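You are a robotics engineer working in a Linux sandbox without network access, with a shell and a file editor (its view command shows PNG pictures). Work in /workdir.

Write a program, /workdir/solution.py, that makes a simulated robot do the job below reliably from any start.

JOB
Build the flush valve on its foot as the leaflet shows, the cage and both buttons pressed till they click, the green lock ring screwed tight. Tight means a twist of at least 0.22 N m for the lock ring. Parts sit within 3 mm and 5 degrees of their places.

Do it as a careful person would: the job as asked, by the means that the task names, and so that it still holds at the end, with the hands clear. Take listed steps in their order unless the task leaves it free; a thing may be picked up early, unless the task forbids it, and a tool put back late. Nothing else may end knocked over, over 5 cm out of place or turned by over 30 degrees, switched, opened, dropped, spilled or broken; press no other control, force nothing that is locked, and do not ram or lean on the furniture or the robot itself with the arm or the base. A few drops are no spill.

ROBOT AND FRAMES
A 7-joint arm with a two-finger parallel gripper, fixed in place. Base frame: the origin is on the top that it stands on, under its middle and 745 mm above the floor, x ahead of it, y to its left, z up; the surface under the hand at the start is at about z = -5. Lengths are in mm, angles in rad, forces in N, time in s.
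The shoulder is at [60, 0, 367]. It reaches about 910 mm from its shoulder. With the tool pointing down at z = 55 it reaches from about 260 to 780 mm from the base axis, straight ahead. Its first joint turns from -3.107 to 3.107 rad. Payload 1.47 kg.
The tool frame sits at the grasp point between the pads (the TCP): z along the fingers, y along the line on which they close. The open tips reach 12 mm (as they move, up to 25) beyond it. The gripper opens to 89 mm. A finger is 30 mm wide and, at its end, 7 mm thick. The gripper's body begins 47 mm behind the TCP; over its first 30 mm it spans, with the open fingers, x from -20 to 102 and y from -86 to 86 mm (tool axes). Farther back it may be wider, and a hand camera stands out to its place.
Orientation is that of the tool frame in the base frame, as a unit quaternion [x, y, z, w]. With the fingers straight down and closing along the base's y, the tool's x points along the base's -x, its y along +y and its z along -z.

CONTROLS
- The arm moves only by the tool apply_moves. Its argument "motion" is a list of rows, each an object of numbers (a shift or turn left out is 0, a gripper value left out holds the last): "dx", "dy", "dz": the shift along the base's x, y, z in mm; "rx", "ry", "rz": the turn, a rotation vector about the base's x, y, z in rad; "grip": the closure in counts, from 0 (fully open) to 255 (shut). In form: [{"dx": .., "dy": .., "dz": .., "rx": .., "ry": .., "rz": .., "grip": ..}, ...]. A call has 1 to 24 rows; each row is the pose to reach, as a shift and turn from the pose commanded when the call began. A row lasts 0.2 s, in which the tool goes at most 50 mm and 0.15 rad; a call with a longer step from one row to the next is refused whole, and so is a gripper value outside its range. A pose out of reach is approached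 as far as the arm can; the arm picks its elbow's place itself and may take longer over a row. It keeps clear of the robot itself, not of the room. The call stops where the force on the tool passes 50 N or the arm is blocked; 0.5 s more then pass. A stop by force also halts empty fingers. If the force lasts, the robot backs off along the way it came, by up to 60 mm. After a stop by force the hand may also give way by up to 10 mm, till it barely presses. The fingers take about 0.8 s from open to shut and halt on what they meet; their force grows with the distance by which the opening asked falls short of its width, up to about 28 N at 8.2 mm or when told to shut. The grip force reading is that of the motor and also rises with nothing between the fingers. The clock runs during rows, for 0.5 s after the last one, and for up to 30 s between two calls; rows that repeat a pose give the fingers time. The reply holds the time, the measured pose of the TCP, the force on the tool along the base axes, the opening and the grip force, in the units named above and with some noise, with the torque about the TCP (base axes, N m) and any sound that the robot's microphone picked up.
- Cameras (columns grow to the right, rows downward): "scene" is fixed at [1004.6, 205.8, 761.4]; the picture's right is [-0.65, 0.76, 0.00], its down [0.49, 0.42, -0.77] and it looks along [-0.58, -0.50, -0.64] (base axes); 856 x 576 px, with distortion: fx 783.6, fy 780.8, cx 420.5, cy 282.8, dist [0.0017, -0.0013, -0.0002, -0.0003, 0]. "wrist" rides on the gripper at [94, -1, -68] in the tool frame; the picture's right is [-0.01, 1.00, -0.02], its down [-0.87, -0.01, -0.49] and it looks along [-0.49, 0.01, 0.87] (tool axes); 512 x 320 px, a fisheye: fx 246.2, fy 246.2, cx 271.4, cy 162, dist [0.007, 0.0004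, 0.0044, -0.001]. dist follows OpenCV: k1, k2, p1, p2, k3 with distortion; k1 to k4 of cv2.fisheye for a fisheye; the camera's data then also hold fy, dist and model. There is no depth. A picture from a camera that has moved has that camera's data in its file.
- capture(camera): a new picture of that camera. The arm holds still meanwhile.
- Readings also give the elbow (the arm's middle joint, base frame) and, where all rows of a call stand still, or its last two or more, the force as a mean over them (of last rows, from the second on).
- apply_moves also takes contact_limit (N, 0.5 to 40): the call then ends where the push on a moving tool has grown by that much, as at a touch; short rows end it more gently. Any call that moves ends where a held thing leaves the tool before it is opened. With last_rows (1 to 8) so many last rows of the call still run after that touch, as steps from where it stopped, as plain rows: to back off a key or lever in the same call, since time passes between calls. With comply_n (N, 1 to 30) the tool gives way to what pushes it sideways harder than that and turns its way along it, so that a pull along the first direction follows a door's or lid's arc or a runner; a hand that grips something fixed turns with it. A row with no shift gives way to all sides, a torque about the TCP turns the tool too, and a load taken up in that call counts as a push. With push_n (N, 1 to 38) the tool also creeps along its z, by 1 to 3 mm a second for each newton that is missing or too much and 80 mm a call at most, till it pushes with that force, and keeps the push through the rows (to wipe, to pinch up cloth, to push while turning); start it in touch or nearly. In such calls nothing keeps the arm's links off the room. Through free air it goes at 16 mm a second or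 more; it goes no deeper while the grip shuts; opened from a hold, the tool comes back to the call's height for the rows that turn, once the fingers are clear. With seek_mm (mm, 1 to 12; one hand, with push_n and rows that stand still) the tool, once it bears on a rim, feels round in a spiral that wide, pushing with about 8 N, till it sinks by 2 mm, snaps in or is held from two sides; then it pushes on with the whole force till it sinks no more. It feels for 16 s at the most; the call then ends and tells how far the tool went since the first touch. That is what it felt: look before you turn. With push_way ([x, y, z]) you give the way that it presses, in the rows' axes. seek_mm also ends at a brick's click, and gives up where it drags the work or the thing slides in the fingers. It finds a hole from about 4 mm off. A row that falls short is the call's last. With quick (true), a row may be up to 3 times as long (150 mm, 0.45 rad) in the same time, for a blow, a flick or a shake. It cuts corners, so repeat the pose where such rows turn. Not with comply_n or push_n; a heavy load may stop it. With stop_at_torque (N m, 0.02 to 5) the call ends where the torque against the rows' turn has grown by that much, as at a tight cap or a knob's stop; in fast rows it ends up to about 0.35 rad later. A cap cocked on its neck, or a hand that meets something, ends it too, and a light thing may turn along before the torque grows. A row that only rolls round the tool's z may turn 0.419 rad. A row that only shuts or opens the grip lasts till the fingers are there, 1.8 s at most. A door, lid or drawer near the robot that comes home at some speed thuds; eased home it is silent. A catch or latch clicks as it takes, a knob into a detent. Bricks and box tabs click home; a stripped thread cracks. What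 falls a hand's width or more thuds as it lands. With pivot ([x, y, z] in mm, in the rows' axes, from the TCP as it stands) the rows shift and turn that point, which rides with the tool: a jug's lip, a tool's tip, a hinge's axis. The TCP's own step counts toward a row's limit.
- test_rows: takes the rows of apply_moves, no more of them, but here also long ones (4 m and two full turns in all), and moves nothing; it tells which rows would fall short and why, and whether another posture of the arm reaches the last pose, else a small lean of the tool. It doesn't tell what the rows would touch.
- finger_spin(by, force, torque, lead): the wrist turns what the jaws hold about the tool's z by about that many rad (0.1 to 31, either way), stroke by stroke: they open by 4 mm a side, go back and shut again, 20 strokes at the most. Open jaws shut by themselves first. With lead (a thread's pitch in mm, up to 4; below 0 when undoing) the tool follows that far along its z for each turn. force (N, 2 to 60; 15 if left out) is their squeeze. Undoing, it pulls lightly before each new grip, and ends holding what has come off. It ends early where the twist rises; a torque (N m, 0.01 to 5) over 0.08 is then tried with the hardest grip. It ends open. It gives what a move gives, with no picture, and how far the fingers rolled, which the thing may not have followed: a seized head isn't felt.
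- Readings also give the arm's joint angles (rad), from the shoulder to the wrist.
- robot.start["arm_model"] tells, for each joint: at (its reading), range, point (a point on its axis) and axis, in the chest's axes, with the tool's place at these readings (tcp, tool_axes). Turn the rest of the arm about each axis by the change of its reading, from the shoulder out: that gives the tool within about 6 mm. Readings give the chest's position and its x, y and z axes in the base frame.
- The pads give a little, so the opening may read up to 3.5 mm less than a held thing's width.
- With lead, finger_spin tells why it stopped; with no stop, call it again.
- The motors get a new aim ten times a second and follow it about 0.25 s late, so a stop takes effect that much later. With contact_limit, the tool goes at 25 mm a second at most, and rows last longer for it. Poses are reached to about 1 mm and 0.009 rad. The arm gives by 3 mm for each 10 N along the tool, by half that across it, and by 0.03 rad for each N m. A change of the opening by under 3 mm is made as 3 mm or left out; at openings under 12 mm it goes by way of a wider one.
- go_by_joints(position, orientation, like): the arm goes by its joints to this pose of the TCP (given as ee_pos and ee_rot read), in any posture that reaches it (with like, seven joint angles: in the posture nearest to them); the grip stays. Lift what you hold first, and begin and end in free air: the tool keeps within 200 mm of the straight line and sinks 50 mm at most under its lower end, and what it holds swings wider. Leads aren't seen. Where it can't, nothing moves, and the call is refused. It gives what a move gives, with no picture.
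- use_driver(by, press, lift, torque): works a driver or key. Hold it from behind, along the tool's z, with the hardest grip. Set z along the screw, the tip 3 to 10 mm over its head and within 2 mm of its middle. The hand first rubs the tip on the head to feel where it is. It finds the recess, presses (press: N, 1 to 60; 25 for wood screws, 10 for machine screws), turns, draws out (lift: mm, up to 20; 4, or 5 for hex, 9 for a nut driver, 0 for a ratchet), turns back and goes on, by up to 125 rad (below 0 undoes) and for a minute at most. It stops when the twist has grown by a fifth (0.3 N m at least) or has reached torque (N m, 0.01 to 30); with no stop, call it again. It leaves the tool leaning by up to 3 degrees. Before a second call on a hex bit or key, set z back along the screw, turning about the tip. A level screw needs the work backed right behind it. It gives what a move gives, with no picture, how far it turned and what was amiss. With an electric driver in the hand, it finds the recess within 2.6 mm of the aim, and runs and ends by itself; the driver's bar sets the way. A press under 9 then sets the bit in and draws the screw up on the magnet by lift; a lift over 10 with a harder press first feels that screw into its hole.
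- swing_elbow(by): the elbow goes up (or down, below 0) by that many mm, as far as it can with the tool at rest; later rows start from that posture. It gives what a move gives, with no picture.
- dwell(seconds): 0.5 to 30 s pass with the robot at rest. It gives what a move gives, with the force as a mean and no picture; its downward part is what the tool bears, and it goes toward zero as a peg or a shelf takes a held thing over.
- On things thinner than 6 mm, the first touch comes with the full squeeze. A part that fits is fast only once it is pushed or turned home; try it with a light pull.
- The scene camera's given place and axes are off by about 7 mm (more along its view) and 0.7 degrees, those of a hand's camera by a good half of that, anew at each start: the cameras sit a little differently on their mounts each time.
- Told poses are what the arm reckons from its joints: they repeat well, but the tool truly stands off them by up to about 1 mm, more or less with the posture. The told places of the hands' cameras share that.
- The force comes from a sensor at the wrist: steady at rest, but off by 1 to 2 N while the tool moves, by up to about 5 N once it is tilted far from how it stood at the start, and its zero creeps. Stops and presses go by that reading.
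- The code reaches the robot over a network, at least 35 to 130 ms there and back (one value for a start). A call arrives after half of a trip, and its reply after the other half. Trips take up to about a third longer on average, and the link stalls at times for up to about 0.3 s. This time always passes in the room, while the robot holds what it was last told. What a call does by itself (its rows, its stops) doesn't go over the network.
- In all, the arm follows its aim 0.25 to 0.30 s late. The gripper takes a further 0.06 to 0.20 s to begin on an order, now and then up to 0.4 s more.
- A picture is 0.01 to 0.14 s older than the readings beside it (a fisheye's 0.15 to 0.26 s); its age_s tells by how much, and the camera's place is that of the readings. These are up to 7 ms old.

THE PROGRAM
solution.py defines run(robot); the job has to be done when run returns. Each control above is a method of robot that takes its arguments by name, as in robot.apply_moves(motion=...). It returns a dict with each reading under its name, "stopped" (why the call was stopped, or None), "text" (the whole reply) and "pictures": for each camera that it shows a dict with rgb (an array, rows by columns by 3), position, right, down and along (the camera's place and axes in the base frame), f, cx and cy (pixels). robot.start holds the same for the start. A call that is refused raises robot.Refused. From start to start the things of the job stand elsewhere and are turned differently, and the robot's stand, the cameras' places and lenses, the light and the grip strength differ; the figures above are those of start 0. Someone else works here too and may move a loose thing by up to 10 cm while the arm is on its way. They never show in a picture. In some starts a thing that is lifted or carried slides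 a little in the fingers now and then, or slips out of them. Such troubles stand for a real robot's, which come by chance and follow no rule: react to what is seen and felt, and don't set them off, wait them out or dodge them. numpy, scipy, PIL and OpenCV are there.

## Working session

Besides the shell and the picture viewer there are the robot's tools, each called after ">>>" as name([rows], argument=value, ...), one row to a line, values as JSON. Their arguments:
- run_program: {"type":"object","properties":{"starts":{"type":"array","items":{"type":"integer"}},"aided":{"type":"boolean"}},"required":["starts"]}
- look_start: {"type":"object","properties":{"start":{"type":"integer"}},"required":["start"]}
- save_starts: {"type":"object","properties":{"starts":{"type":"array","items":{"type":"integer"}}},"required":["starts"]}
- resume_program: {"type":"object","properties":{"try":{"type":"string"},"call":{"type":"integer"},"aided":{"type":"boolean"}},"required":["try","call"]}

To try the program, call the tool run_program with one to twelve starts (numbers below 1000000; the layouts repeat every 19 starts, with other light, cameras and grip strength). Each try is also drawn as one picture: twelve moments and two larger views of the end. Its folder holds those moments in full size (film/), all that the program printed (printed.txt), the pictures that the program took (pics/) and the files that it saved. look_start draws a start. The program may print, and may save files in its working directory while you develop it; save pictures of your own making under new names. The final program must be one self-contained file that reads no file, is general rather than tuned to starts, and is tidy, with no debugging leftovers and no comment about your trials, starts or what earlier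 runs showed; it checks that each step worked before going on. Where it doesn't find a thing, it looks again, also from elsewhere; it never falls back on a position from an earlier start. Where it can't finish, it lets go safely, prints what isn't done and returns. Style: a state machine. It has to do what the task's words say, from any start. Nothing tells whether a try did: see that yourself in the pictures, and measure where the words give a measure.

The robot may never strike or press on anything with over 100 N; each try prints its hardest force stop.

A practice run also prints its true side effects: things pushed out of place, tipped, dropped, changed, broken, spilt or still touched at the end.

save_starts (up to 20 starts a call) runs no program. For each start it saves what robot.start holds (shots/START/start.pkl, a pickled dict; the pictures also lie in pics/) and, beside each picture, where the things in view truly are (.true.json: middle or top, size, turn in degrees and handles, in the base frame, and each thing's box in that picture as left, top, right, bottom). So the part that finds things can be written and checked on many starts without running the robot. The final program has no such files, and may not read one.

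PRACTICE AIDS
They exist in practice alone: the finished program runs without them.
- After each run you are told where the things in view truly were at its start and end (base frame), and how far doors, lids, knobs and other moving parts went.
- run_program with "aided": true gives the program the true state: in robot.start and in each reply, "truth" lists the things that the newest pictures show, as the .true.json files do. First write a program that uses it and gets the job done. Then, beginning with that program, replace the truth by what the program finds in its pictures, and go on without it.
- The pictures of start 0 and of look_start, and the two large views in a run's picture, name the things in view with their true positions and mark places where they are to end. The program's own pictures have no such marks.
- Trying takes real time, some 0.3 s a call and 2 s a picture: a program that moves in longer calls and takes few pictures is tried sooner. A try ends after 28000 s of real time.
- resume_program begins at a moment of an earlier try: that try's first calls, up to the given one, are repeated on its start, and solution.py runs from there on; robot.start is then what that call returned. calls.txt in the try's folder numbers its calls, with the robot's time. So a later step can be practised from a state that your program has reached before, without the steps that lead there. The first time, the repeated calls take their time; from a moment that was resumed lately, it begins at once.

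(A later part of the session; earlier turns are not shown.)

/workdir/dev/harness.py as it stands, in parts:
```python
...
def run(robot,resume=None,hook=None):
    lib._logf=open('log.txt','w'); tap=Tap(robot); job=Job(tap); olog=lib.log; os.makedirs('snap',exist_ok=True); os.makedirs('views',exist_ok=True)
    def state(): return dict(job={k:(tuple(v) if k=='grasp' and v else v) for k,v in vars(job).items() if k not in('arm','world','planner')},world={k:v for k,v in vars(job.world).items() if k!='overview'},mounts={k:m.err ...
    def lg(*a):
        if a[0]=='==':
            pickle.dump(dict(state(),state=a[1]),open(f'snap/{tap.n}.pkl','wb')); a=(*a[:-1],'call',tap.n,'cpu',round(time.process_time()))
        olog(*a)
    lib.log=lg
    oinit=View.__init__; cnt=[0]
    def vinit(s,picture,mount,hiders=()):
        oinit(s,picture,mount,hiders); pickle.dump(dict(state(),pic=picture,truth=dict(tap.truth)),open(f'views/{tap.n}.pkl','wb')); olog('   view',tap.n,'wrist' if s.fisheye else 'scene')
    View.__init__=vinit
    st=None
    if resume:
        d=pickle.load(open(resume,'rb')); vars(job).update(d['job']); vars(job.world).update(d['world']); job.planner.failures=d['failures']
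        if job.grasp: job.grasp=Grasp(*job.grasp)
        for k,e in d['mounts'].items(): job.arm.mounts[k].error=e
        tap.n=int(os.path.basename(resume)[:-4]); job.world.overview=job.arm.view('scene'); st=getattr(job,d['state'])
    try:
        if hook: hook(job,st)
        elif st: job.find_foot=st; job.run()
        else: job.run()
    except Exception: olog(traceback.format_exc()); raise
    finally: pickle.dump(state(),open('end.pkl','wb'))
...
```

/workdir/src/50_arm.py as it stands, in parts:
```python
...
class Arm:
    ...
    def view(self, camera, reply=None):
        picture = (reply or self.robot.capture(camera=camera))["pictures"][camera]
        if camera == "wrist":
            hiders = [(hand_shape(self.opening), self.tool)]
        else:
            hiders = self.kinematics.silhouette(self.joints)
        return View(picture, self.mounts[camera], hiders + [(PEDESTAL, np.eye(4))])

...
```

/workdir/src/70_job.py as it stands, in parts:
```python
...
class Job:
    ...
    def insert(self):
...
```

```bash
cd /workdir && cat src/50_arm.py src/60_plan.py
```

```text
# --------------------------------------------------------------------- arm

class Trouble(Exception):
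    """A step did not go as it should."""


class Arm:
    """The robot's controls, in frames and millimetres."""

    def __init__(self, robot):
        self.robot, self.kinematics = robot, Kinematics(robot.start)
        self.mounts = {"scene": Mount(), "wrist": Mount()}
        self.read(robot.start)
        self.aim = self.tool

    def read(self, reply):
        self.tool = pose(reply["ee_pos"], Rotation.from_quat(reply["ee_rot"]).as_matrix())
        self.joints, self.force = np.array(reply["joint angles"]), np.array(reply["ft_force"])
        self.opening, self.stopped, self.text = reply["opening"], reply["stopped"], reply["text"]

    def call(self, control, **arguments):
        try:
            self.read(getattr(self.robot, control)(**arguments))
        except self.robot.Refused as refusal:
            raise Trouble(f"{control} was refused: {refusal}") from refusal
        self.aim = self.tool

    def run_rows(self, frames, **options):
        """Rows count from the commanded pose, which is kept track of in aim."""
        self.call("apply_moves", motion=self.rows(frames), **options)
        if not self.stopped and apart(self.tool, frames[-1])[0] < 3:
            self.aim = between(frames[-1], self.tool, 0.3)

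    def view(self, camera, reply=None):
        picture = (reply or self.robot.capture(camera=camera))["pictures"][camera]
        if camera == "wrist":
            hiders = [(hand_shape(self.opening), self.tool)]
        else:
            hiders = self.kinematics.silhouette(self.joints)
        return View(picture, self.mounts[camera], hiders + [(PEDESTAL, np.eye(4))])

    def rows(self, frames):
        steps = [np.r_[frame[:3, 3] - self.aim[:3, 3], rotvec(frame[:3, :3] @ self.aim[:3, :3].T)]
                 for frame in frames]
        return [dict(zip(("dx", "dy", "dz", "rx", "ry", "rz"), step.tolist())) for step in steps]

    def paced(self, frames, pace):
        """Frames along this way, at most pace mm apart, that start and end gently."""
        frames = [self.aim, *frames]
        lengths = [max(np.divide(apart(a, b), (pace, 0.11))) for a, b in zip(frames, frames[1:])]
        marks = np.r_[0, np.cumsum(lengths)] + 1e-6 * np.arange(len(frames))
        count = int(marks[-1]) + (3 if pace * marks[-1] > 8 else 1)
        speeds = np.minimum(np.minimum(np.arange(count), np.arange(count)[::-1]) + 1, 3)
        places = np.interp(marks[-1] * speeds.cumsum() / speeds.sum(), marks, range(len(frames)))
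        legs = np.minimum(places.astype(int), len(frames) - 2)
        return [between(frames[i], frames[i + 1], place - i) for i, place in zip(legs, places)]

    def follow(self, frames, pace=40):
        """Go through free air along these frames."""
        way = self.paced(frames, pace) + [frames[-1]]
        for first in range(0, len(way), 20):
            self.run_rows(way[first:first + 20])
            distance, angle = apart(self.tool, way[first:first + 20][-1])
            if self.stopped or distance > 6 or angle > 0.035:
                raise Trouble(self.stopped or "the arm fell short")

    def feel(self, frame, limit, pace=4):
        """Go straight toward frame until something is touched; tells whether it was."""
        for _ in range(8):
            way = self.paced([frame], pace)
            self.run_rows(way[:24], contact_limit=limit)
            if self.stopped or len(way) <= 24:
                break
        return bool(self.stopped)

    def reaches(self, frames):
        try:
            return not self.robot.test_rows(motion=self.rows(frames))["would fall short"]
        except self.robot.Refused:
            return False

    def grip(self, opening):
        counts = np.interp(opening, [0, 8, 18.7, 36.9, 54, 71.8, WIDE], [255, 230, 200, 150, 100, 50, 0])
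        aim = self.aim
        self.call("apply_moves", motion=[{"grip": round(counts)}])
        self.aim = self.tool if self.stopped else aim


# ---------------------------------------------------------------- planning

# How a part is held: where on its axis, its width there, and how far the pads reach below that.
HOLDS_STANDING = {
    "valve seal": (10, 17.4, 6.2), "overflow tube": (91, 28, 13), "float": (21, 48, 7),
    "valve cage": (96, 37, 14), "button bracket": (4.5, 54, 3.4), "lock ring": (17, 49, 7)}
HOLDS_LYING = {
    "valve cage": [(60, 58, 16), (99, 37, 10)], "overflow tube": [(70, 28, 12)],
    "float": [(26, 48, 16)], "lock ring": [(23.5, 49, 16)],
    "full flush button": [(57.6, 21.8, 10.5)], "half flush button": [(57.7, 15.6, 7.8)]}
# In the leaflet's order: the height of a part's underside once it is home, and where it enters.
SEATS = {
    "valve seal": (32, 72), "overflow tube": (35, 72), "float": (63, 140), "valve cage": (23.5, 140),
    "button bracket": (103.5, 140), "lock ring": (111.5, 140),
    "half flush button": (106.5, 124), "full flush button": (106.5, 124)}
TOO_DEAR = 40

# A grasp serves to "mount" a part, to "stand" it up, or only to "fetch" it to a handier spot.
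Grasp = namedtuple("Grasp", "tool width opening use cost")


def pointing(across, lean):
    """Tool axes that close along across and lean about it."""
    along = rot(across * lean) @ unit(across * across[2] - UP)
    return np.c_[np.cross(across, along), across, along]


def pinch(point, across, lean, width, drop):
    """The tool frame that holds point with the pads' lowest corner drop mm below it."""
    axes, sine, cosine = pointing(across, lean), abs(np.sin(lean)), np.cos(lean)
    aside = max(0, 15 - drop / (sine + cosine)) * ramp(sine, 0, 0.3)
    depth = (drop - (15 - aside) * sine) / cosine
    return pose(point - axes @ [-np.sign(axes[2, 0]) * aside, 0, tip_length(width) - depth], axes)


def grasps(name, place):
    """All ways to take hold of a part that rests at place."""
    if upright(place):
        height, width, drop = HOLDS_STANDING[name]
        turns = circle(24)
        if name in KEYED:
            turns = turns[abs(np.cos(turns)) < (0.55 if name == "button bracket" else 0.75)]
        most = {"lock ring": 0, "valve cage": 0, "button bracket": 0}.get(name, 0.45)
        for turn, lean in itertools.product(turns, np.arange(-4, 5) * 0.2):
            across = level(heading(place[:3, 0]) + turn)
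            yield Grasp(pinch(apply(place, height * UP), across, lean, width, drop), width,
                        width + 16, "mount" if abs(lean) <= most else "fetch", 4 * abs(lean))
        return
    axis = place[:3, 2]
    side = unit(np.cross(UP, axis))
    for flip, lean in itertools.product((1, -1), np.arange(-7, 8) * 0.125):
        for rank, (height, width, drop) in enumerate(HOLDS_LYING[name]):
            for roll in (0,) if name in SOCKETS else (0, -0.2, 0.2, -0.4, 0.4):
                tool = pinch(apply(place, height * UP), flip * rot(axis * roll) @ side,
                             flip * lean, width, drop * (1 - abs(roll)))
                opening, cost = min(width + 20, WIDE), 1.5 * rank + 4 * abs(roll)
                if lean > 0.2:
                    yield Grasp(tool, width, opening, "mount" if name in SOCKETS else "stand",
                                cost + 3 * abs(lean - 0.65))
                yield Grasp(tool, width, opening, "fetch", cost + abs(lean))
        if name in SOCKETS:
            middle = apply(place, 32 * UP)
            for skew in np.arange(-6, 6) * np.pi / 12:
                width, opening = (8, 24 + 24 * abs(skew)) if abs(skew) < 1.1 else (63, 84)
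                yield Grasp(pinch(middle, flip * rot(UP * skew) @ side, lean, width,
                                  middle[2] - place[2, 3] + 3),
                            width, opening, "fetch", 1 + 2 * abs(np.sin(2 * skew)) + abs(lean))


def backed_off(tools, share=1.0):
    """The tool frames from which these are approached."""
    return pose(15 * UP) @ tools @ pose(-55 * share * UP)


class Planner:
    """Chooses grasps, places and ways that the arm reaches without touching anything."""

    def __init__(self, arm, world):
        self.arm, self.world, self.kinematics = arm, world, arm.kinematics
        self.failures = []

    def gaps(self, tools, joints, opening, left_out=(), load=None, floor=0.0):
        """The least clearance of the arm, the hand and its load (points in the tool frame)."""
        fingers, rest = hand_balls(round(opening))
        if load is not None:
            fingers = np.r_[fingers, np.c_[load, np.zeros(len(load))]]
        hand = np.r_[fingers, rest]
        fore, upper = self.kinematics.balls(joints)
        centres = hand[:, :3] @ tools[:, :3, :3].transpose(0, 2, 1) + tools[:, None, :3, 3]
        body = centres[:, len(fingers):, None]
        folded = np.minimum((norm(body - upper[:, None], axis=3).min(2) - rest[:, 3]).min(1) - 60,
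                            norm(body[:, -2] - fore, axis=2).min(1) - 80)
        centres, radii = np.hstack([centres, fore]), np.r_[hand[:, 3], [62] * fore.shape[1]]
        heights = centres[..., 2] - radii - self.world.table
        low = heights[:, :len(fingers)].min(1) - floor
        return np.min([self.world.gap(centres, radii, left_out), folded,
                       (PEDESTAL.distance(np.eye(4), centres) - radii).min(1),
                       heights[:, len(fingers):].min(1) + 4, np.where(low < -0.3, 4 * low, 60)], 0)

    def prices(self, stages, opening, left_out=(), origin=None):
        """The cost of each of several moves, given as stages of tool frames."""
        joints, strain, least = None, 0, 60
        for tools in stages:
            joints, reached = self.kinematics.inverse(tools, joints)
            strain = np.maximum(strain, self.kinematics.strain(joints) + 100 * ~reached)
            least = np.minimum(least, self.gaps(tools, joints, opening, left_out))
        cost = strain + 4 * ramp(-least, -14, 0) ** 2 + 3 * np.maximum(-least, 0)
        for failed in self.failures:
            cost += 8 * ((norm(stages[0][:, :3, 3] - failed[:3, 3], axis=1) < 20)
                         & (norm(stages[0][:, :3, :3] - failed[:3, :3], axis=(1, 2)) < 0.45))
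        origin = self.arm.tool if origin is None else origin
        turned = norm(stages[-1][:, :3, :3] - origin[:3, :3], axis=(1, 2))
        travel = abs(joints - self.kinematics.inverse(origin)[0]).sum(1)
        return cost + 0.15 * travel + ramp(turned, 0.1, 0.25)

    def cheapest(self, tools, opening):
        """The handiest of these tool frames, or None."""
        cost = self.prices([np.array(tools)], opening)
        return tools[cost.argmin()] if cost.min() < 12 else None

    def seat(self, name):
        return self.world.places["foot"] @ pose([*SOCKETS.get(name, (0, 0)), SEATS[name][0]])

    def goal(self, name, grasp, grip):
        """The cost and the frame of the best place for a part that sits at grip in the tool."""
        if grasp.use == "mount":
            places = [self.seat(name) @ spin(a) for a in circle(1 if name in KEYED else 24)]
            extra, rise = 0, SEATS[name][1] - SEATS[name][0] + 12
        else:
            rest = STANDING if grasp.use == "stand" else grasp.tool @ grip
            lift = 0 if grasp.use == "stand" else -self.world.table
            rest = shifted(rest, lift * UP - apply(rest, SHAPES[name].middle) * (1, 1, 0))
            spots, costs = self.world.free_spots(name, grasp.tool[:3, 3])
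            places = [pose(spot) @ spin(a) @ rest for spot in spots for a in circle(12)]
            extra, rise = np.repeat(costs, 12), 45
        if not places:
            return np.inf, None
        tools = np.array(places) @ inv(grip)
        cost = extra + self.prices([tools, pose(rise / 2 * UP) @ tools, pose(rise * UP) @ tools,
                                    backed_off(tools)], grasp.width + 10, [name], grasp.tool)
        return cost.min(), places[cost.argmin()]

    def grasp(self, name):
        """The best grasp for bringing this part a step nearer to its seat."""
        place, options = self.world.places[name], []
        by_opening = sorted(grasps(name, place), key=lambda grasp: grasp.opening)
        for opening, group in itertools.groupby(by_opening, lambda grasp: grasp.opening):
            group = list(group)
            tools = np.array([grasp.tool for grasp in group])
            costs = self.prices([tools, backed_off(tools, 0.4), backed_off(tools)], opening, [name])
            for grasp, cost in zip(group, costs):
                cost += grasp.cost + 6 * (grasp.use == "fetch")
                if cost < TOO_DEAR and name in KEYED:
                    balls = hand_balls(round(grasp.width))[0]
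                    depth = balls[:, 3] - SHAPES[name].distance(place, apply(grasp.tool, balls[:, :3]))
                    cost += 4 * max(0, depth.max() - 0.6)
                options.append(grasp._replace(cost=cost))
        best, lowest, tried = None, TOO_DEAR, Counter()
        for grasp in sorted(options, key=lambda option: option.cost):
            tried[grasp.use] += 1
            if grasp.cost + 1.5 > lowest or tried[grasp.use] > (30 if grasp.use == "mount" else 10):
                continue
            cost = grasp.cost + self.goal(name, grasp, inv(grasp.tool) @ place)[0]
            if cost < lowest:
                best, lowest = grasp, cost
        if best is None:
            raise Trouble(f"no way to take the {name}")
        log("grasp", name, best.use, best.width, "cost", best.cost, lowest, "z", best.tool[:3, 2], "x", best.tool[:3, 0])  #DBG
        return best

    def way(self, goal, load=None):
        """Tool frames of a clear way to goal, no higher than it has to be."""
        arm, kinematics = self.arm, self.kinematics
        (last,), (reached,) = kinematics.inverse(goal)
        if not reached:
            raise Trouble("a pose is out of reach")
        best = -np.inf, None
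        for height in (0, 110, 160, 210, 260, 320, 400):
            stops = [arm.joints]
            for frame, joints in ((arm.tool, arm.joints), (goal, last)):
                raised = shifted(frame, max(0, height - frame[2, 3]) * UP)
                stops.append(kinematics.inverse(raised, joints)[0][0])
            stops.append(last)
            joints = np.concatenate([np.linspace(a, b, 2 + int(abs(b - a).max() / 0.025))
                                     for a, b in zip(stops, stops[1:])])
            tools = kinematics.forward(joints)[0]
            gaps = self.gaps(tools, joints, arm.opening, load=load, floor=32)
            travel = np.r_[0, np.cumsum(abs(np.diff(joints, axis=0)).max(1))]
            needed = np.minimum(gaps[0] - 2 + 40 * travel, gaps[-1] - 2 + 40 * (travel[-1] - travel))
            spare = (gaps - np.minimum(needed, 15)).min()
            if spare > best[0]:
                best = spare, [*tools[1:-1], goal]
            if spare >= 0:
                break
        log("way", height, "spare", best[0], "q", last)  #DBG
        if best[0] < -13:
            raise Trouble("no clear way")
        return best[1]
```

```bash
cd /workdir && cat src/70_job.py; cat dev/lib.py; cat dev/dims.py; cat /tmp/a.py; cat lg; cat dev/show.py; cat dev/ed.py
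```

```text
# ------------------------------------------------------------------- the job

PUSH = {"valve seal": 30, "overflow tube": 25, "valve cage": 35}


class Job:
    """The state machine: each state is a method that returns the next one."""

    def __init__(self, robot):
        self.arm, self.world = Arm(robot), World()
        self.planner = Planner(self.arm, self.world)
        self.to_do = list(SEATS)
        self.troubles = Counter()
        self.grasp = self.grip = self.goal = None

    @property
    def part(self):
        return self.to_do[0]

    @property
    def loose(self):
        return [name for name in LOOKS if name in self.to_do or name == "button stand"]

    def run(self, state=None):
        state = state or self.find_foot
        while state:
            log("==", state.__name__, self.to_do[:1], self)  #DBG
            try:
                state = state()
            except Trouble as trouble:
                print(f"{state.__name__}: {trouble}")
                log("TROUBLE", trouble)  #DBG
                self.troubles[len(self.to_do)] += 1
                state = self.recover if self.troubles[len(self.to_do)] < 3 else None

    # ---- helpers

    def travel(self, tool):
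        load = None
        if self.grip is not None:
            load = apply(self.grip, SHAPES[self.part].edges(UP * 1e3)[0][::9])
        self.arm.follow(self.planner.way(tool, load))

    def overlook(self, names):
        self.world.overview = self.arm.view("scene")
        self.world.survey(self.world.overview, names)

    def viewpoint(self, point, distance, leans=(0,), turns=circle(12)):
        """A handy tool frame from which the wrist camera sees that point."""
        tools = [pose(point, pointing(level(turn), lean)) @ pose([-25, 0, -distance])
                 for turn in turns for lean in leans]
        return self.planner.cheapest(tools, self.arm.opening)

    def lookout(self, turn, reach=330, lean=0.0):
        place = self.world.places.get("foot", self.arm.tool)[:3, 3]
        angle = np.clip(heading(place - SHOULDER) + turn, -2, 2)
        return pose(SHOULDER + reach * level(angle), pointing(level(angle - np.pi / 2), lean))

    def unwind(self):
        """Rise clear of everything and take up the arm's plain posture."""
        arm = self.arm
        arm.follow([shifted(arm.tool, max(0, 390 - arm.tool[2, 3]) * UP)])
        tool = shifted(self.lookout(0), 25 * UP)
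        arm.call("go_by_joints", position=tool[:3, 3].tolist(),
                 orientation=Rotation.from_matrix(tool[:3, :3]).as_quat().tolist(),
                 like=arm.kinematics.inverse(tool)[0][0].tolist())

    def check_hold(self):
        if not self.grasp.width - 5 < self.arm.opening < self.grasp.width + 3:
            raise Trouble(f"the {self.part} is not in the fingers as planned")

    # ---- states

    def find_foot(self):
        world = self.world
        world.overview = self.arm.view("scene", self.arm.robot.start)
        world.find_leaflet(world.overview)
        world.survey(world.overview, list(LOOKS))
        self.unwind()
        return self.calibrate

    def fit_foot(self, views, rise):
        """Fit the foot and the wrist camera's mount; rise is the slack in the table's height."""
        world, mount = self.world, self.arm.mounts["wrist"]
        before, results = mount.error, []
        for angle in circle(4):
            mount.error = before
            fit = Fit(SHAPES["foot"], world.places["foot"] @ spin(angle), views,
                      [9, 9, rise, 0, 0, 0.2], others=world.others("foot"))
            refine([fit], mount=mount)
            notch = Fit(NOTCH, fit.frame, views, np.zeros(6), others=[(fit.shape, fit.frame)])
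            refine([notch], (2,))
            results.append((fit.support + 0.2 * notch.support, fit.frame, mount.error))
            log("   quarter", fit.support, notch.support)  #DBG
        support, frame, mount.error = max(results, key=lambda result: result[0])
        world.set_table(frame[2, 3])
        world.put("foot", frame, 0.5)
        log("foot", frame[:3, 3], np.degrees(heading(frame[:3, 0])), support, mount.error * [1, 1, 1, 57, 57, 57])  #DBG
        return support

    def calibrate(self):
        """Measure the foot, the table's height and both cameras' mounts."""
        arm, world = self.arm, self.world
        rough, views = dict(world.places), []
        world.doubt = dict.fromkeys(rough, 25)
        outward = heading(rough["foot"][:3, 3] - SHOULDER) - np.pi / 2
        for distance, turn, lean in ((190, 0, 0), (105, -1.7, 0), (105, -0.8, 0.4), (105, 1.7, 0),
                                     (105, 0.8, 0.4), (105, 0, -0.35), (85, 0, 0)):
            tool = self.viewpoint(apply(world.places["foot"], 30 * UP), distance, [lean],
                                  outward + turn + np.array([-0.3, 0, 0.3]))
            if tool is None:
                continue
            self.travel(tool)
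            views.append(arm.view("wrist"))
            if len(views) == 1:
                world.survey(views[0], ["foot"])
                if world.doubt.get("foot", np.inf) > 3:
                    raise Trouble("the foot is not where it seemed to be")
                world.align(world.overview, rough)
                world.doubt.update({name: 8 for name in rough if name != "foot"})
            if len(views) in (2, 3):
                self.fit_foot(views, 0)
        self.fit_foot(views, 4)
        tool = pose(apply(world.places["foot"], (PIN_TOP + tip_length(0)) * UP), pointing(level(outward), 0))
        arm.follow([shifted(tool, 15 * UP)])
        arm.grip(0)
        if not arm.feel(shifted(tool, -8 * UP), 3, 1.5):
            raise Trouble("the foot's pin is not where it seemed to be")
        log("pin", arm.tool[:3, 3] - tool[:3, 3])  #DBG
        world.set_table(world.table + arm.tool[2, 3] - tool[2, 3])
        arm.follow([shifted(tool, 40 * UP)])
        self.fit_foot(views, 0)
        for view in views:
            world.track(view, self.loose)
        world.align(world.overview, rough)
        log("scene", arm.mounts["scene"].error * [1, 1, 1, 57, 57, 57])  #DBG
        return self.locate

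    def locate(self):
        self.overlook(self.loose)
        for turn, lean in itertools.product((0.9, -0.9, 0, 1.6, -1.6), (0, 0.7)):
            if self.part in self.world.places:
                return self.approach
            self.travel(self.lookout(turn, 330 + 100 * lean, lean))
            self.world.survey(self.arm.view("wrist"), self.loose)
            self.overlook(self.loose)
        raise Trouble(f"the {self.part} is nowhere to be seen")

    def approach(self):
        """Hover over the part until a close look confirms the planned grasp."""
        arm, world = self.arm, self.world
        self.grasp = self.planner.grasp(self.part)
        for _ in range(4):
            self.travel(backed_off(self.grasp.tool))
            arm.grip(self.grasp.opening)
            world.track(arm.view("wrist"), self.loose)
            if self.part not in world.places:
                raise Trouble(f"the {self.part} is no longer there")
            self.grasp = self.planner.grasp(self.part)
            distance, angle = apart(arm.tool, backed_off(self.grasp.tool))
            if distance < 12 and angle < 0.2 and world.doubt[self.part] < 2:
                return self.pick
        raise Trouble(f"the {self.part} cannot be made out")

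    def pick(self):
        arm, world, grasp = self.arm, self.world, self.grasp
        arm.follow([backed_off(grasp.tool)])
        arm.grip(grasp.opening)
        if arm.feel(backed_off(grasp.tool, 0), 6) or arm.feel(grasp.tool, 6):
            if apart(arm.tool, grasp.tool)[0] > 3:
                self.planner.failures.append(grasp.tool)
                raise Trouble("the fingers met something")
            arm.follow([shifted(arm.tool, 0.7 * UP)])
        arm.grip(0)
        self.grip = inv(arm.tool) @ world.places.pop(self.part)
        log("picked", arm.opening, self.grip[:3, 3], self.grip[:3, 2])  #DBG
        arm.follow([backed_off(grasp.tool, 0), backed_off(grasp.tool)], 20)
        self.check_hold()
        return self.carry

    def carry(self):
        _, self.goal = self.planner.goal(self.part, self.grasp, self.grip)
        home, entry = SEATS[self.part]
        rise = entry - home + 12 if self.grasp.use == "mount" else 45
        self.travel(shifted(self.goal @ inv(self.grip), rise * UP))
        self.check_hold()
        return self.insert if self.grasp.use == "mount" else self.set_down

    def look_in_hand(self):
        arm = self.arm
        view = arm.view("wrist")
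        for slack in ([3, 1, 3, 0.02, 0.1, 0.02], [3, 1, 0.3, 0.003, 0.005, 0.05]):
            fit = Fit(SHAPES[self.part], arm.tool @ self.grip, [view], slack, arm.tool[:3, :3], self.world.others())
            refine([fit])
            log("in hand", fit.moved * [1, 1, 1, 57, 57, 57], fit.support)  #DBG
        self.grip = inv(arm.tool) @ fit.frame
        foot = Fit(SHAPES["foot"], self.world.places["foot"], [view], [3, 3, 0, 0, 0, 0], arm.tool[:3, :3], self.world.others("foot") + [(fit.shape, fit.frame)])  #DBG
        refine([foot])  #DBG
        log("foot seen", foot.moved[:3], foot.support)  #DBG

    def let_go(self):
        arm = self.arm
        self.world.put(self.part, arm.tool @ self.grip, 2)
        self.grip = None
        arm.grip(arm.opening + 12)
        arm.follow([backed_off(arm.tool, 0), backed_off(arm.tool)], 20)

    def set_down(self):
        arm = self.arm
        self.look_in_hand()
        tool = self.goal @ inv(self.grip)
        arm.follow([shifted(tool, 15 * UP)])
        arm.feel(shifted(tool, -5 * UP), 3, 2)
        log("down", arm.tool[:3, 3] - tool[:3, 3])  #DBG
        self.let_go()
        self.world.put(self.part, self.goal, 2.5)
        return self.approach

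    def insert(self):
        arm = self.arm
        self.look_in_hand()
        home, entry = SEATS[self.part]
        tool = self.goal @ inv(self.grip)
        arm.follow([shifted(tool, (entry - home + 4) * UP)])
        for _ in range(4):
            arm.feel(shifted(arm.aim, (tool[2, 3] - 4 - arm.aim[2, 3]) * UP), 4, 3)
            log("feel", arm.tool[:3, 3] - tool[:3, 3], arm.force)  #DBG
            if arm.tool[2, 3] - tool[2, 3] < 1.5:
                return self.fasten
            arm.call("apply_moves", motion=[{}] * 3, push_n=PUSH.get(self.part, 10), seek_mm=4, push_way=[0, 0, -1])
            short = arm.tool[2, 3] - tool[2, 3]
            log("seek", arm.tool[:3, 3] - tool[:3, 3], arm.force)  #DBG
            if short < {"lock ring": 18}.get(self.part, 8 if self.part in SOCKETS else 2.5):
                return self.fasten
        raise Trouble(f"the {self.part} does not go in")

    def fasten(self):
        arm = self.arm
        if self.part == "valve cage" or self.part in SOCKETS:
            for force in (10, 20, 30, 38):
                arm.call("apply_moves", motion=[{}] * 8, push_n=force, push_way=[0, 0, -1])
                log("push", force, (arm.tool @ self.grip)[:3, 3] - self.goal[:3, 3], arm.force)  #DBG
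                if "click" in arm.text:
                    break
        if self.part == "lock ring":
            arm.call("finger_spin", by=31, force=20, torque=0.35, lead=3)
            log("spin", (arm.tool @ self.grip)[:3, 3] - self.goal[:3, 3], arm.force)  #DBG
        self.let_go()
        return self.verify

    def verify(self):
        fit = Fit(SHAPES[self.part], self.goal, [self.arm.view("wrist")], [0.5, 0.5, 5, 0, 0, 0],
                  others=self.world.others(self.part))
        refine([fit])
        log("verify", fit.moved[:3], fit.support)  #DBG
        self.world.put(self.part, self.goal, 0.5)
        self.to_do.pop(0)
        return self.locate if self.to_do else None

    def recover(self):
        arm = self.arm
        self.grip = None
        arm.grip(min(WIDE, arm.opening + 15))
        arm.follow([backed_off(arm.tool)], 20)
        return self.locate


def run(robot):
    Job(robot).run()
import glob,pickle,json,sys,time
for _f in sorted(glob.glob('/workdir/src/*.py')): exec(compile(open(_f).read(),_f,'exec'))
np.set_printoptions(precision=2,suppress=True,linewidth=170)
def virt(v,c,half,n):
    F=v.frame; c=np.asarray(c,float)
    z=unit(c-F[:3,3]); x=unit(F[:3,0]-z*(z@F[:3,0])); y=np.cross(z,x)
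    if v.fisheye and y[2]>0: x,y=-x,-y
    g=(np.arange(n)+.5-n/2)*2*half/n
    uv=v.project(c+g[None,:,None]*x+g[:,None,None]*y).astype(np.float32)
    im=cv2.remap(v.rgb[:,:,::-1].astype(np.uint8),uv[...,0],uv[...,1],cv2.INTER_CUBIC)
    d=norm(c-F[:3,3])
    def f(Q):
        Q=Q-F[:3,3]; return np.stack([Q@x,Q@y],-1)*(d/(Q@z))[...,None]*n/2/half+n/2-.5
    return im,f
def overlay(v,shape,T,n=400,half=None,others=(),c=None,col=(255,0,255)):
    im,f=virt(v,apply(T,shape.middle) if c is None else c,half or shape.span*1.1,n)
    P,_,g=v.outline(shape,T,others)
    for u in f(apply(T,P[g>0])): cv2.circle(im,(int(u[0]*16),int(u[1]*16)),14,col,-1,cv2.LINE_AA,4)
    return im
def sheet(ims,w,name):
    while len(ims)%w: ims=ims+[ims[0]*0]
    cv2.imwrite(name,np.vstack([np.hstack(ims[i:i+w]) for i in range(0,len(ims),w)]))
def load(i):
    s=pickle.load(open(f'/workdir/shots/{i}/start.pkl','rb'))
    tr={t['name']:t for c in ('scene','wrist') for t in json.load(open(f'/workdir/shots/{i}/pics/000_{c}.true.json'))['things']}
    return s,tr
def draw(im,v,shape,T,col=(255,0,255),sc=1):
    P,_,g=v.outline(shape,T)
    for u in v.project(apply(T,P[g>0])): cv2.circle(im,tuple((((u+.5)*sc-.5)*16).astype(int).tolist()),12,col,-1,cv2.LINE_AA,4)
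def colmap(v):
    c=v.colours; return np.clip(sum(c[k][...,None]*np.array(x) for k,x in dict(red=(0,0,255),blue=(255,0,0),green=(0,200,0),yellow=(0,255,255),black=(120,0,120),grey=(100,100,100),white=(150,150,150)).items()),0,255).astype(np.uint8)

_logf=None
def log(*a):
    t=' '.join(f'{x:.2f}' if isinstance(x,(float,np.floating)) else str(x) for x in a)
    if _logf: _logf.write(t+'\n'); _logf.flush()
    else: print(t)
class _Fake:
    def __init__(s,st): s.start=st
def restore(run,n,mounts=None):
    """arm, world, view, job-dict as they were when view n was taken"""
    run=glob.glob(f'/workdir/runs/{run}')[0]; d=pickle.load(open(f'{run}/views/{n}.pkl','rb'))
    a=Arm(_Fake(load(0)[0])); vars(a).update(d['arm']); w=World(); vars(w).update(d['world'])
    for k,e in d['mounts'].items(): a.mounts[k].error=e
    if mounts: a.mounts=mounts
    c='wrist' if d['pic'].get('model')=='fisheye' else 'scene'
    return a,w,a.view(c,{'pictures':{c:d['pic']}}),d
from lib import *
from scipy.optimize import least_squares
M={
'valve seal':(dict(R=24,h=3,r=9,b=5.5,H=15),lambda d:Shape(Round('r',d['R'],0,d['h'],d['b']),Round('r',d['r'],d['h'],d['H'],d['b']))),
'float':(dict(R=24,b=15,H=28),lambda d:Shape(Round('b',d['R'],0,d['H'],d['b']))),
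'lock ring':(dict(R=24.5,b=20,H=24),lambda d:Shape(Round('g',d['R'],0,d['H'],d['b']))),
'overflow tube':(dict(R=22,h=3,r=14,b=10,H=104.5,c=18,c0=25,c1=27),lambda d:Shape(Round('w',d['R'],0,d['h'],d['b']),Round('w',d['r'],d['h'],d['H'],d['b']),Round('w',d['c'],d['c0'],d['c1']))),
'half flush button':(dict(r=4,R=8,h=53,H=63),lambda d:Shape(Round('g',d['r'],0,d['h']),Round('g',d['R'],d['h'],d['H']))),
'full flush button':(dict(r=4,R=11,h=53,H=63),lambda d:Shape(Round('g',d['r'],0,d['h']),Round('g',d['R'],d['h'],d['H']))),
'button bracket':(dict(R=27,b=19.5,h=8,w=15,x=44,y=11,r=7.5,s=4.7,H=20,c=13),lambda d:Shape(Round('k',d['R'],0,d['h'],d['b']),Block('k',(24,d['x']),(-d['w'],d['w']),(0,d['h'])),*[Round('k',d['r'],z0,z1,d['s'],(d['x'],s*d['y'])) for s in (1,-1) for z0,z1 in ((0,d['c']),(d['c'],d['H']))])),
'valve cage':(dict(R0=28.5,b0=25.5,z1=12,z2=38,R=29,b=26,z3=80,r=19,nb=15,H=108,pw=7,p0=25,p1=27.5,rw=2.5,rx=35,rz=90,rz0=0.),lambda d:Shape(Round('g',d['R0'],0,d['z1'],d['b0']),Round('g',d['R'],d['z2'],d['z3'],d['b']),Round('g',d['R'],d['z3']-.5,d['z3'],d['nb']),Round('g',d['r'],d['z3'],d['H'],d['nb']),Block('y',(28,d['rx']),(-d['rw'],d['rw']),(d['rz0'],d['rz'])),*[Block('g',(d['p0'],d['p1']),(-d['pw'],d['pw']),(d['z1'],d['z2']),spin(a)) for a in circle(4)])),
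'foot':(dict(P=59,Q=63,p=17,F=40,f=23,R=25,b=20.5,s=32,r=5,H=71,sx=50,sy=54,sr=4,x0=31,x1=39,y0=3.5,y1=6.5,l=34),lambda d:Shape(Block('w',(-d['P'],d['P']),(-d['Q'],d['Q']),(0,d['p'])),Round('g',d['F'],d['p'],d['f'],d['b']),Round('g',d['R'],d['f'],d['s'],d['b']),Round('g',d['r'],d['p'],d['H']),*[Round('g',d['sr'],d['p'],d['p']+.3,0,(a*d['sx'],b*d['sy'])) for a in (1,-1) for b in (1,-1)],Block('g',(d['x0'],d['x1']),(d['y0'],d['y1']),(d['f'],d['l'])),Block('g',(d['x0'],d['x1']),(-d['y1'],-d['y0']),(d['f'],d['l'])))),
}
FIX={'valve seal':'R H','float':'R','valve cage':'b R H rz0','overflow tube':'R h c0'}
def fit(items,mount,sched):
    for reach,free in sched:
        obs=[]
        for k,it in enumerate(items):
            sh=it['mk'](it['d'])
            for v in it['views']:
                P,Tn,G=v.outline(sh,it['T']); g=G>0
                if g.sum()<5: continue
                e,n,w=v.find_edges(apply(it['T'],P[g]),Tn[g]@it['T'][:3,:3].T,reach)
                eye=apply(inv(it['T']),v.frame[:3,3]); D=[]
                for key in it['d']:
                    d=dict(it['d']); d[key]+=1e-4; P2=it['mk'](d).edges(eye)[0] if free and key not in FIX.get(it['n'],'').split() else P
                    D.append((P2-P)[g]/1e-4 if len(P2)==len(P) else 0*P[g])
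                obs.append((k,v,P[g],np.array(D),e,n,w*G[g]))
        idx=np.cumsum([9]+[6+len(it['d']) for it in items])
        def res(x):
            r=[]
            for k,v,P,D,e,n,w in obs:
                y=x[idx[k]:idx[k+1]]; Q=apply(items[k]['T']@twist(y[:6]*np.r_[1,1,1,1,1,items[k]['n'] in ('foot','valve cage','button bracket')]),P+np.tensordot(y[6:],D,1))
                r.append((((v.project(Q,v.told@twist(mount.error+x[:6]))-v.centre)*(1+x[6])+v.centre+x[7:9]*.3-e)*n).sum(1)*w)
            return np.concatenate(r)
        x=np.zeros(idx[-1]); 
        for _ in range(3):
            r=res(x); J=np.array([(res(x+1e-4*e)-r)/1e-4 for e in np.eye(len(x))]).T; W=1/(1+(r/(reach*.25))**2)
            x-=np.linalg.solve(J.T@(J*W[:,None])+np.eye(len(x))*3,J.T@(W*r)+3*x)
        mount.error=mount.error+x[:6]; mount.g+=x[6:9]*[100,.3,.3]
        for it in items:
            for v in it['views']: v.focal=v.focal*(1+x[6]); v.centre=v.centre+x[7:9]*.3
        for k,it in enumerate(items):
            y=x[idx[k]:idx[k+1]]; it['T']=it['T']@twist(y[:6]*np.r_[1,1,1,1,1,items[k]['n'] in ('foot','valve cage','button bracket')])
            for key,dv in zip(it['d'],y[6:]): it['d'][key]+=dv
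    print(mount.g,'mount',mount.error[:3],np.degrees(mount.error[3:]),'med',np.median(abs(r[r!=0])))
    for it in items: print(it['n'],it['T'][:3,3],it['T'][:3,2]*57.3,np.degrees(heading(it['T'][:3,0])).round(1),{k:round(float(v),1) for k,v in it['d'].items()})
if __name__=='__main__':
  ims=[]
  for run in (15,16,14,6):
    S=pickle.load(open(f'../runs/003_start{run}/shots.pkl','rb')); mount=Mount(); items=[]
    mount.g=np.zeros(3)
    if run==15: mount.error=np.r_[-1.5,4.5,-6.8,0,.006,.004]
    if run==14: mount.error=np.r_[1.8,6.9,-1.7,-.01,0,0]
    for n in sorted({s['tag'] for s in S}):
        d,mk=M[n]; sh=mk(d)
        if n=='foot': T=pose([376,-278,-3])@spin(np.radians(93.5))
        else:
            t=[t for t in S[0]['truth'] if t['name']==n][0]; y=np.radians(t['yaw'])
            R=(spin(y+np.pi/2) if 'bracket' in n else spin(y))[:3,:3]
            if t['tilt']>45:
                best=[]
                for yy in circle(72):
                  for roll in ((-.6,.6) if 'cage' in n else (0,)):
                    R=rot(UP*yy)@rot([0,np.radians(t['tilt']),0])@rot(UP*roll); T=pose(t['centre']-R@sh.middle,R); sc=0
                    for s in [s for s in S if s['tag']==n][:10:3]:
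                        v=View(s['pic'],mount); P,Tn,g=v.outline(sh,T); g=g>0; sc+=v.find_edges(apply(T,P[g]),Tn[g]@R.T,6)[2].mean()
                    best.append((sc,yy,roll,R))
                sc,yy,roll,R=max(best,key=lambda b:b[0]); print(n,t['yaw'],np.degrees(yy),roll)
            if 'bracket' in n: R=spin(y-np.pi/2)[:3,:3]
            T=pose(t['centre']-R@sh.middle,R)
        items.append(dict(n=n,d=dict(d),mk=mk,T=T,views=[View(s['pic'],mount) for s in S if s['tag']==n and s['pic']['model']=='fisheye']))
    fit(items,mount,[(14,0),(10,0),(8,0),(6,0),(6,0),(4,0),(4,1),(3,1),(3,1),(3,1),(2,1),(2,1),(2,1)][4*(run in(14,15)):])
    for it in items:
        for j in ((1,7,8) if it['n'] in('foot','valve cage') else (3,)): ims.append(overlay(it['views'][j],it['mk'](it['d']),it['T'],400))
  sheet(ims[:12],4,'../v/a.png')
import dims,re
from lib import *
src=open('dims.py').read().split("if __name__")[0].replace("np.eye(len(x))*3,J.T@(W*r)+3*x","np.diag(np.r_[[.1]*6,1e9,1e6,1e6,[.1]*(len(x)-9)]),J.T@(W*r)")
exec(src)
for R in ['014_start14']+[r.split('/')[-1] for r in glob.glob('../runs/015*')]:
    ns=sorted(int(f.split('/')[-1][:-4]) for f in glob.glob(f'/workdir/runs/{R}/views/*'))
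    last=[n for n in ns if n>3 and not restore(R,n)[2].fisheye][0]
    a,w,_,d=restore(R,last); m=a.mounts['wrist']; m.g=np.zeros(3)
    vs=[restore(R,n,a.mounts)[2] for n in ns if 0<n<last]
    print(R,'true table',np.mean([t['centre'][2]-t['size'][2]/2 for n,t in d['truth'].items() if t['tilt']==0]),'touch',w.table)
    fit([dict(n='foot',d=dict(M['foot'][0],p=18,f=23.5),mk=M['foot'][1],T=w.places['foot'],views=vs)],m,[(5,1),(4,1),(3,1),(3,1),(2,1),(2,1),(2,1)])
#!/bin/bash
# lg RUNGLOB [egrep pattern to keep] : condensed log
R=$(ls -d /workdir/runs/$1 | tail -1)
if [ -n "$2" ]; then grep -E "$2" $R/log.txt | cut -c1-${3:-260}; else grep -E -v '^   (view|quarter)|^way|^track|^found|^   # [0-9]+ (apply|go_by) \{(.n.: [0-9]+|.contact_limit.*|)(, .grip.: [0-9]+)?\} .* o [0-9.]+ (mean force: \[[^]]*\]|stopped in row [0-9]+: TOUCH)?$' $R/log.txt | sed 's/; the commanded pose is now the measured one//; s/the tool went since the first touch/went/; s/it sank and bears again, or is held from two sides/SANK/; s/, .push_way.: \[0, 0, -1\]//' | cut -c1-260; fi
"""show.py RUN half n1 n2 ... : crops around the TCP (half>0) or whole pictures (half=0) with known things drawn"""
from lib import *
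R,half=sys.argv[1],float(sys.argv[2]); ims=[]
ns=sys.argv[3:] or sorted(int(f.split('/')[-1][:-4]) for f in glob.glob(f'/workdir/runs/{R}/views/*'))
for n in ns:
    a,w,v,d=restore(R,n)
    if half: im=virt(v,apply(a.tool,[0,0,30]),half,500)[0]
    else:
        im=cv2.resize(v.rgb[:,:,::-1].astype(np.uint8),None,fx=768/v.size[0],fy=768/v.size[0],interpolation=cv2.INTER_CUBIC)
        for k,f in w.places.items():
            P,_,g=v.outline(SHAPES[k],f)
            for u in v.project(apply(f,P[g>0][::3])): cv2.circle(im,tuple((((u+.5)*768/v.size[0]-.5)*16).astype(int).tolist()),8,(255,0,255),-1,cv2.LINE_AA,4)
        im=np.pad(im,((0,520-len(im)),(0,0),(0,0)))
    cv2.putText(im,str(n),(8,28),0,.9,(0,255,255),2); ims.append(im)
sheet(ims,min(len(ims),3 if half else 2),'../v/a.png')
import glob
def _p(p): return glob.glob(f'/workdir/src/{p}*')[0]
def sub(p,a,b):
    p=_p(p); s=open(p).read(); assert s.count(a)==1,(p,a,s.count(a)); open(p,'w').write(s.replace(a,b))
def span(p,a,b,new):
    """replace from the start of a up to the start of b"""
    p=_p(p); s=open(p).read(); assert s.count(a)==1,(p,a,s.count(a)); i=s.index(a); j=s.index(b,i+len(a)) if b else len(s); open(p,'w').write(s[:i]+new+s[j:])
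```

View /workdir/start0/pics/000_scene.png

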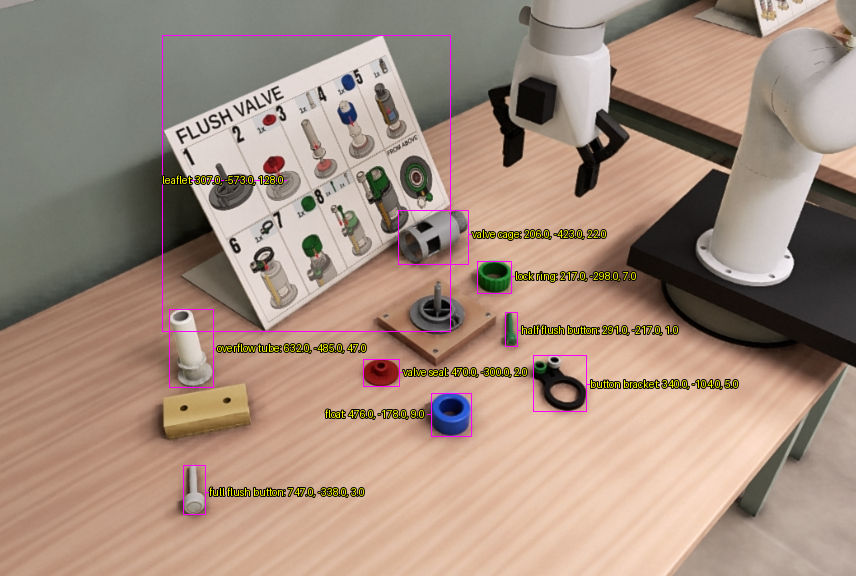

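```bash
cd /workdir && cat > solution.py <<'E'
import sys; sys.path.insert(0,'/workdir/dev')
import harness,lib
def locate(s): s.arm.view('scene')
lib.Job.locate=locate
def run(robot): harness.run(robot)
E
sed -i 's/except Exception: olog(traceback.format_exc()); raise/except Exception as e: olog(traceback.format_exc()); print("CRASH",repr(e)[:150])/' dev/harness.py; grep -n CRASH dev/harness.py; rm -rf runs/015*; df -h /workdir | tail -1
```

```text
40:    except Exception as e: olog(traceback.format_exc()); print("CRASH",repr(e)[:150])
/dev/vda        252G  1.8G   80G   3% /
```

>>> run_program(starts=[15,5,7,0], aided=true)

```text
start 15: the program ran to its end; ended at 56 s after 22 calls; force stops 0; side effects: none; picture: runs/016_start15/film.png
truly, at the start (base frame, mm): valve seal middle [729.0, -462.0, 4.0], turned -116.0 degrees; overflow tube middle [658.0, -215.0, 49.0], turned 34.0 degrees; float middle [598.0, -229.0, 11.0], turned 161.0 degrees; button bracket middle [477.0, -108.0, 7.0], turned 171.0 degrees; valve cage middle [163.0, -265.0, 24.0], turned 176.0 degrees; lock ring middle [22.0, -281.0, 9.0], turned -6.0 degrees; full flush button middle [644.0, -425.0, 5.0], turned -31.0 degrees; half flush button middle [716.0, -382.0, 3.0], turned 86.0 degrees
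truly, at the end (base frame, mm): valve seal middle [729.0, -462.0, 4.0], turned -116.0 degrees; overflow tube middle [658.0, -215.0, 49.0], turned 34.0 degrees; float middle [598.0, -229.0, 11.0], turned 161.0 degrees; button bracket middle [477.0, -108.0, 7.0], turned 171.0 degrees; valve cage middle [163.0, -265.0, 24.0], turned 176.0 degrees; lock ring middle [22.0, -281.0, 9.0], turned -6.0 degrees; full flush button middle [644.0, -425.0, 5.0], turned -31.0 degrees; half flush button middle [716.0, -382.0, 3.0], turned 86.0 degrees; button stand middle [610.0, -326.0, 10.0], turned -138.0 degrees; leaflet middle [333.0, -549.0, 129.0], turned 175.0 degrees

start 5: the program ran to its end; ended at 58 s after 22 calls; force stops 0; side effects: none; picture: runs/016_start5/film.png
truly, at the start (base frame, mm): valve seal middle [387.0, -176.0, 3.0], turned 75.0 degrees; overflow tube middle [215.0, 97.0, 48.0], turned -161.0 degrees; float middle [509.0, 61.0, 9.0], turned 171.0 degrees; button bracket middle [690.0, 15.0, 5.0], turned -127.0 degrees; valve cage middle [761.0, -121.0, 22.0], turned 129.0 degrees; lock ring middle [603.0, -253.0, 7.0], turned 0.0 degrees; full flush button middle [508.0, 256.0, 3.0], turned -26.0 degrees; half flush button middle [526.0, -11.0, 1.0], turned 143.0 degrees
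truly, at the end (base frame, mm): valve seal middle [387.0, -176.0, 3.0], turned 75.0 degrees; overflow tube middle [215.0, 97.0, 48.0], turned -161.0 degrees; float middle [509.0, 61.0, 9.0], turned 171.0 degrees; button bracket middle [690.0, 15.0, 5.0], turned -127.0 degrees; valve cage middle [761.0, -121.0, 22.0], turned 129.0 degrees; lock ring middle [603.0, -253.0, 7.0], turned 0.0 degrees; full flush button middle [508.0, 256.0, 3.0], turned -26.0 degrees; half flush button middle [526.0, -11.0, 1.0], turned 143.0 degrees; leaflet middle [768.0, 160.0, 128.0], turned -36.0 degrees; button stand middle [367.0, 140.0, 8.0], turned -69.0 degrees

start 7: the program ran to its end; ended at 53 s after 22 calls; force stops 0; side effects: none; picture: runs/016_start7/film.png
truly, at the start (base frame, mm): valve seal middle [545.0, 228.0, 6.0], turned -79.0 degrees; overflow tube middle [692.0, 106.0, 51.0], turned 36.0 degrees; float middle [616.0, 293.0, 12.0], turned 37.0 degrees; button bracket middle [468.0, -50.0, 8.0], turned -146.0 degrees; valve cage middle [425.0, 145.0, 25.0], turned 137.0 degrees; lock ring middle [268.0, -53.0, 10.0], turned -108.0 degrees; full flush button middle [599.0, 128.0, 6.0], turned 161.0 degrees; half flush button middle [735.0, 275.0, 4.0], turned -27.0 degrees
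truly, at the end (base frame, mm): valve seal middle [545.0, 228.0, 6.0], turned -79.0 degrees; overflow tube middle [692.0, 106.0, 51.0], turned 36.0 degrees; float middle [616.0, 293.0, 12.0], turned 37.0 degrees; button bracket middle [468.0, -50.0, 8.0], turned -146.0 degrees; valve cage middle [425.0, 145.0, 25.0], turned 137.0 degrees; lock ring middle [268.0, -53.0, 10.0], turned -108.0 degrees; full flush button middle [599.0, 128.0, 6.0], turned 161.0 degrees; half flush button middle [735.0, 275.0, 4.0], turned -27.0 degrees; leaflet middle [805.0, -56.0, 131.0], turned -126.0 degrees; button stand middle [789.0, 239.0, 11.0], turned -142.0 degrees

start 0: the program ran to its end; ended at 59 s after 22 calls; force stops 0; side effects: none; picture: runs/016_start0/film.png
truly, at the start (base frame, mm): valve seal middle [470.0, -300.0, 2.0], turned -91.0 degrees; overflow tube middle [632.0, -485.0, 47.0], turned -149.0 degrees; float middle [476.0, -178.0, 9.0], turned -116.0 degrees; button bracket middle [340.0, -104.0, 5.0], turned -23.0 degrees; valve cage middle [206.0, -423.0, 22.0], turned -98.0 degrees; lock ring middle [217.0, -298.0, 7.0], turned 122.0 degrees; full flush button middle [747.0, -338.0, 3.0], turned -124.0 degrees; half flush button middle [291.0, -217.0, 1.0], turned 147.0 degrees; leaflet middle [307.0, -573.0, 128.0], turned -180.0 degrees
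truly, at the end (base frame, mm): valve seal middle [470.0, -300.0, 2.0], turned -91.0 degrees; overflow tube middle [632.0, -485.0, 47.0], turned -149.0 degrees; float middle [476.0, -178.0, 9.0], turned -116.0 degrees; button bracket middle [340.0, -104.0, 5.0], turned -23.0 degrees; valve cage middle [206.0, -423.0, 22.0], turned -98.0 degrees; lock ring middle [217.0, -298.0, 7.0], turned 122.0 degrees; full flush button middle [747.0, -338.0, 3.0], turned -124.0 degrees; half flush button middle [291.0, -217.0, 1.0], turned 147.0 degrees; leaflet middle [307.0, -573.0, 128.0], turned -180.0 degrees; button stand middle [668.0, -412.0, 8.0], turned 145.0 degrees
```

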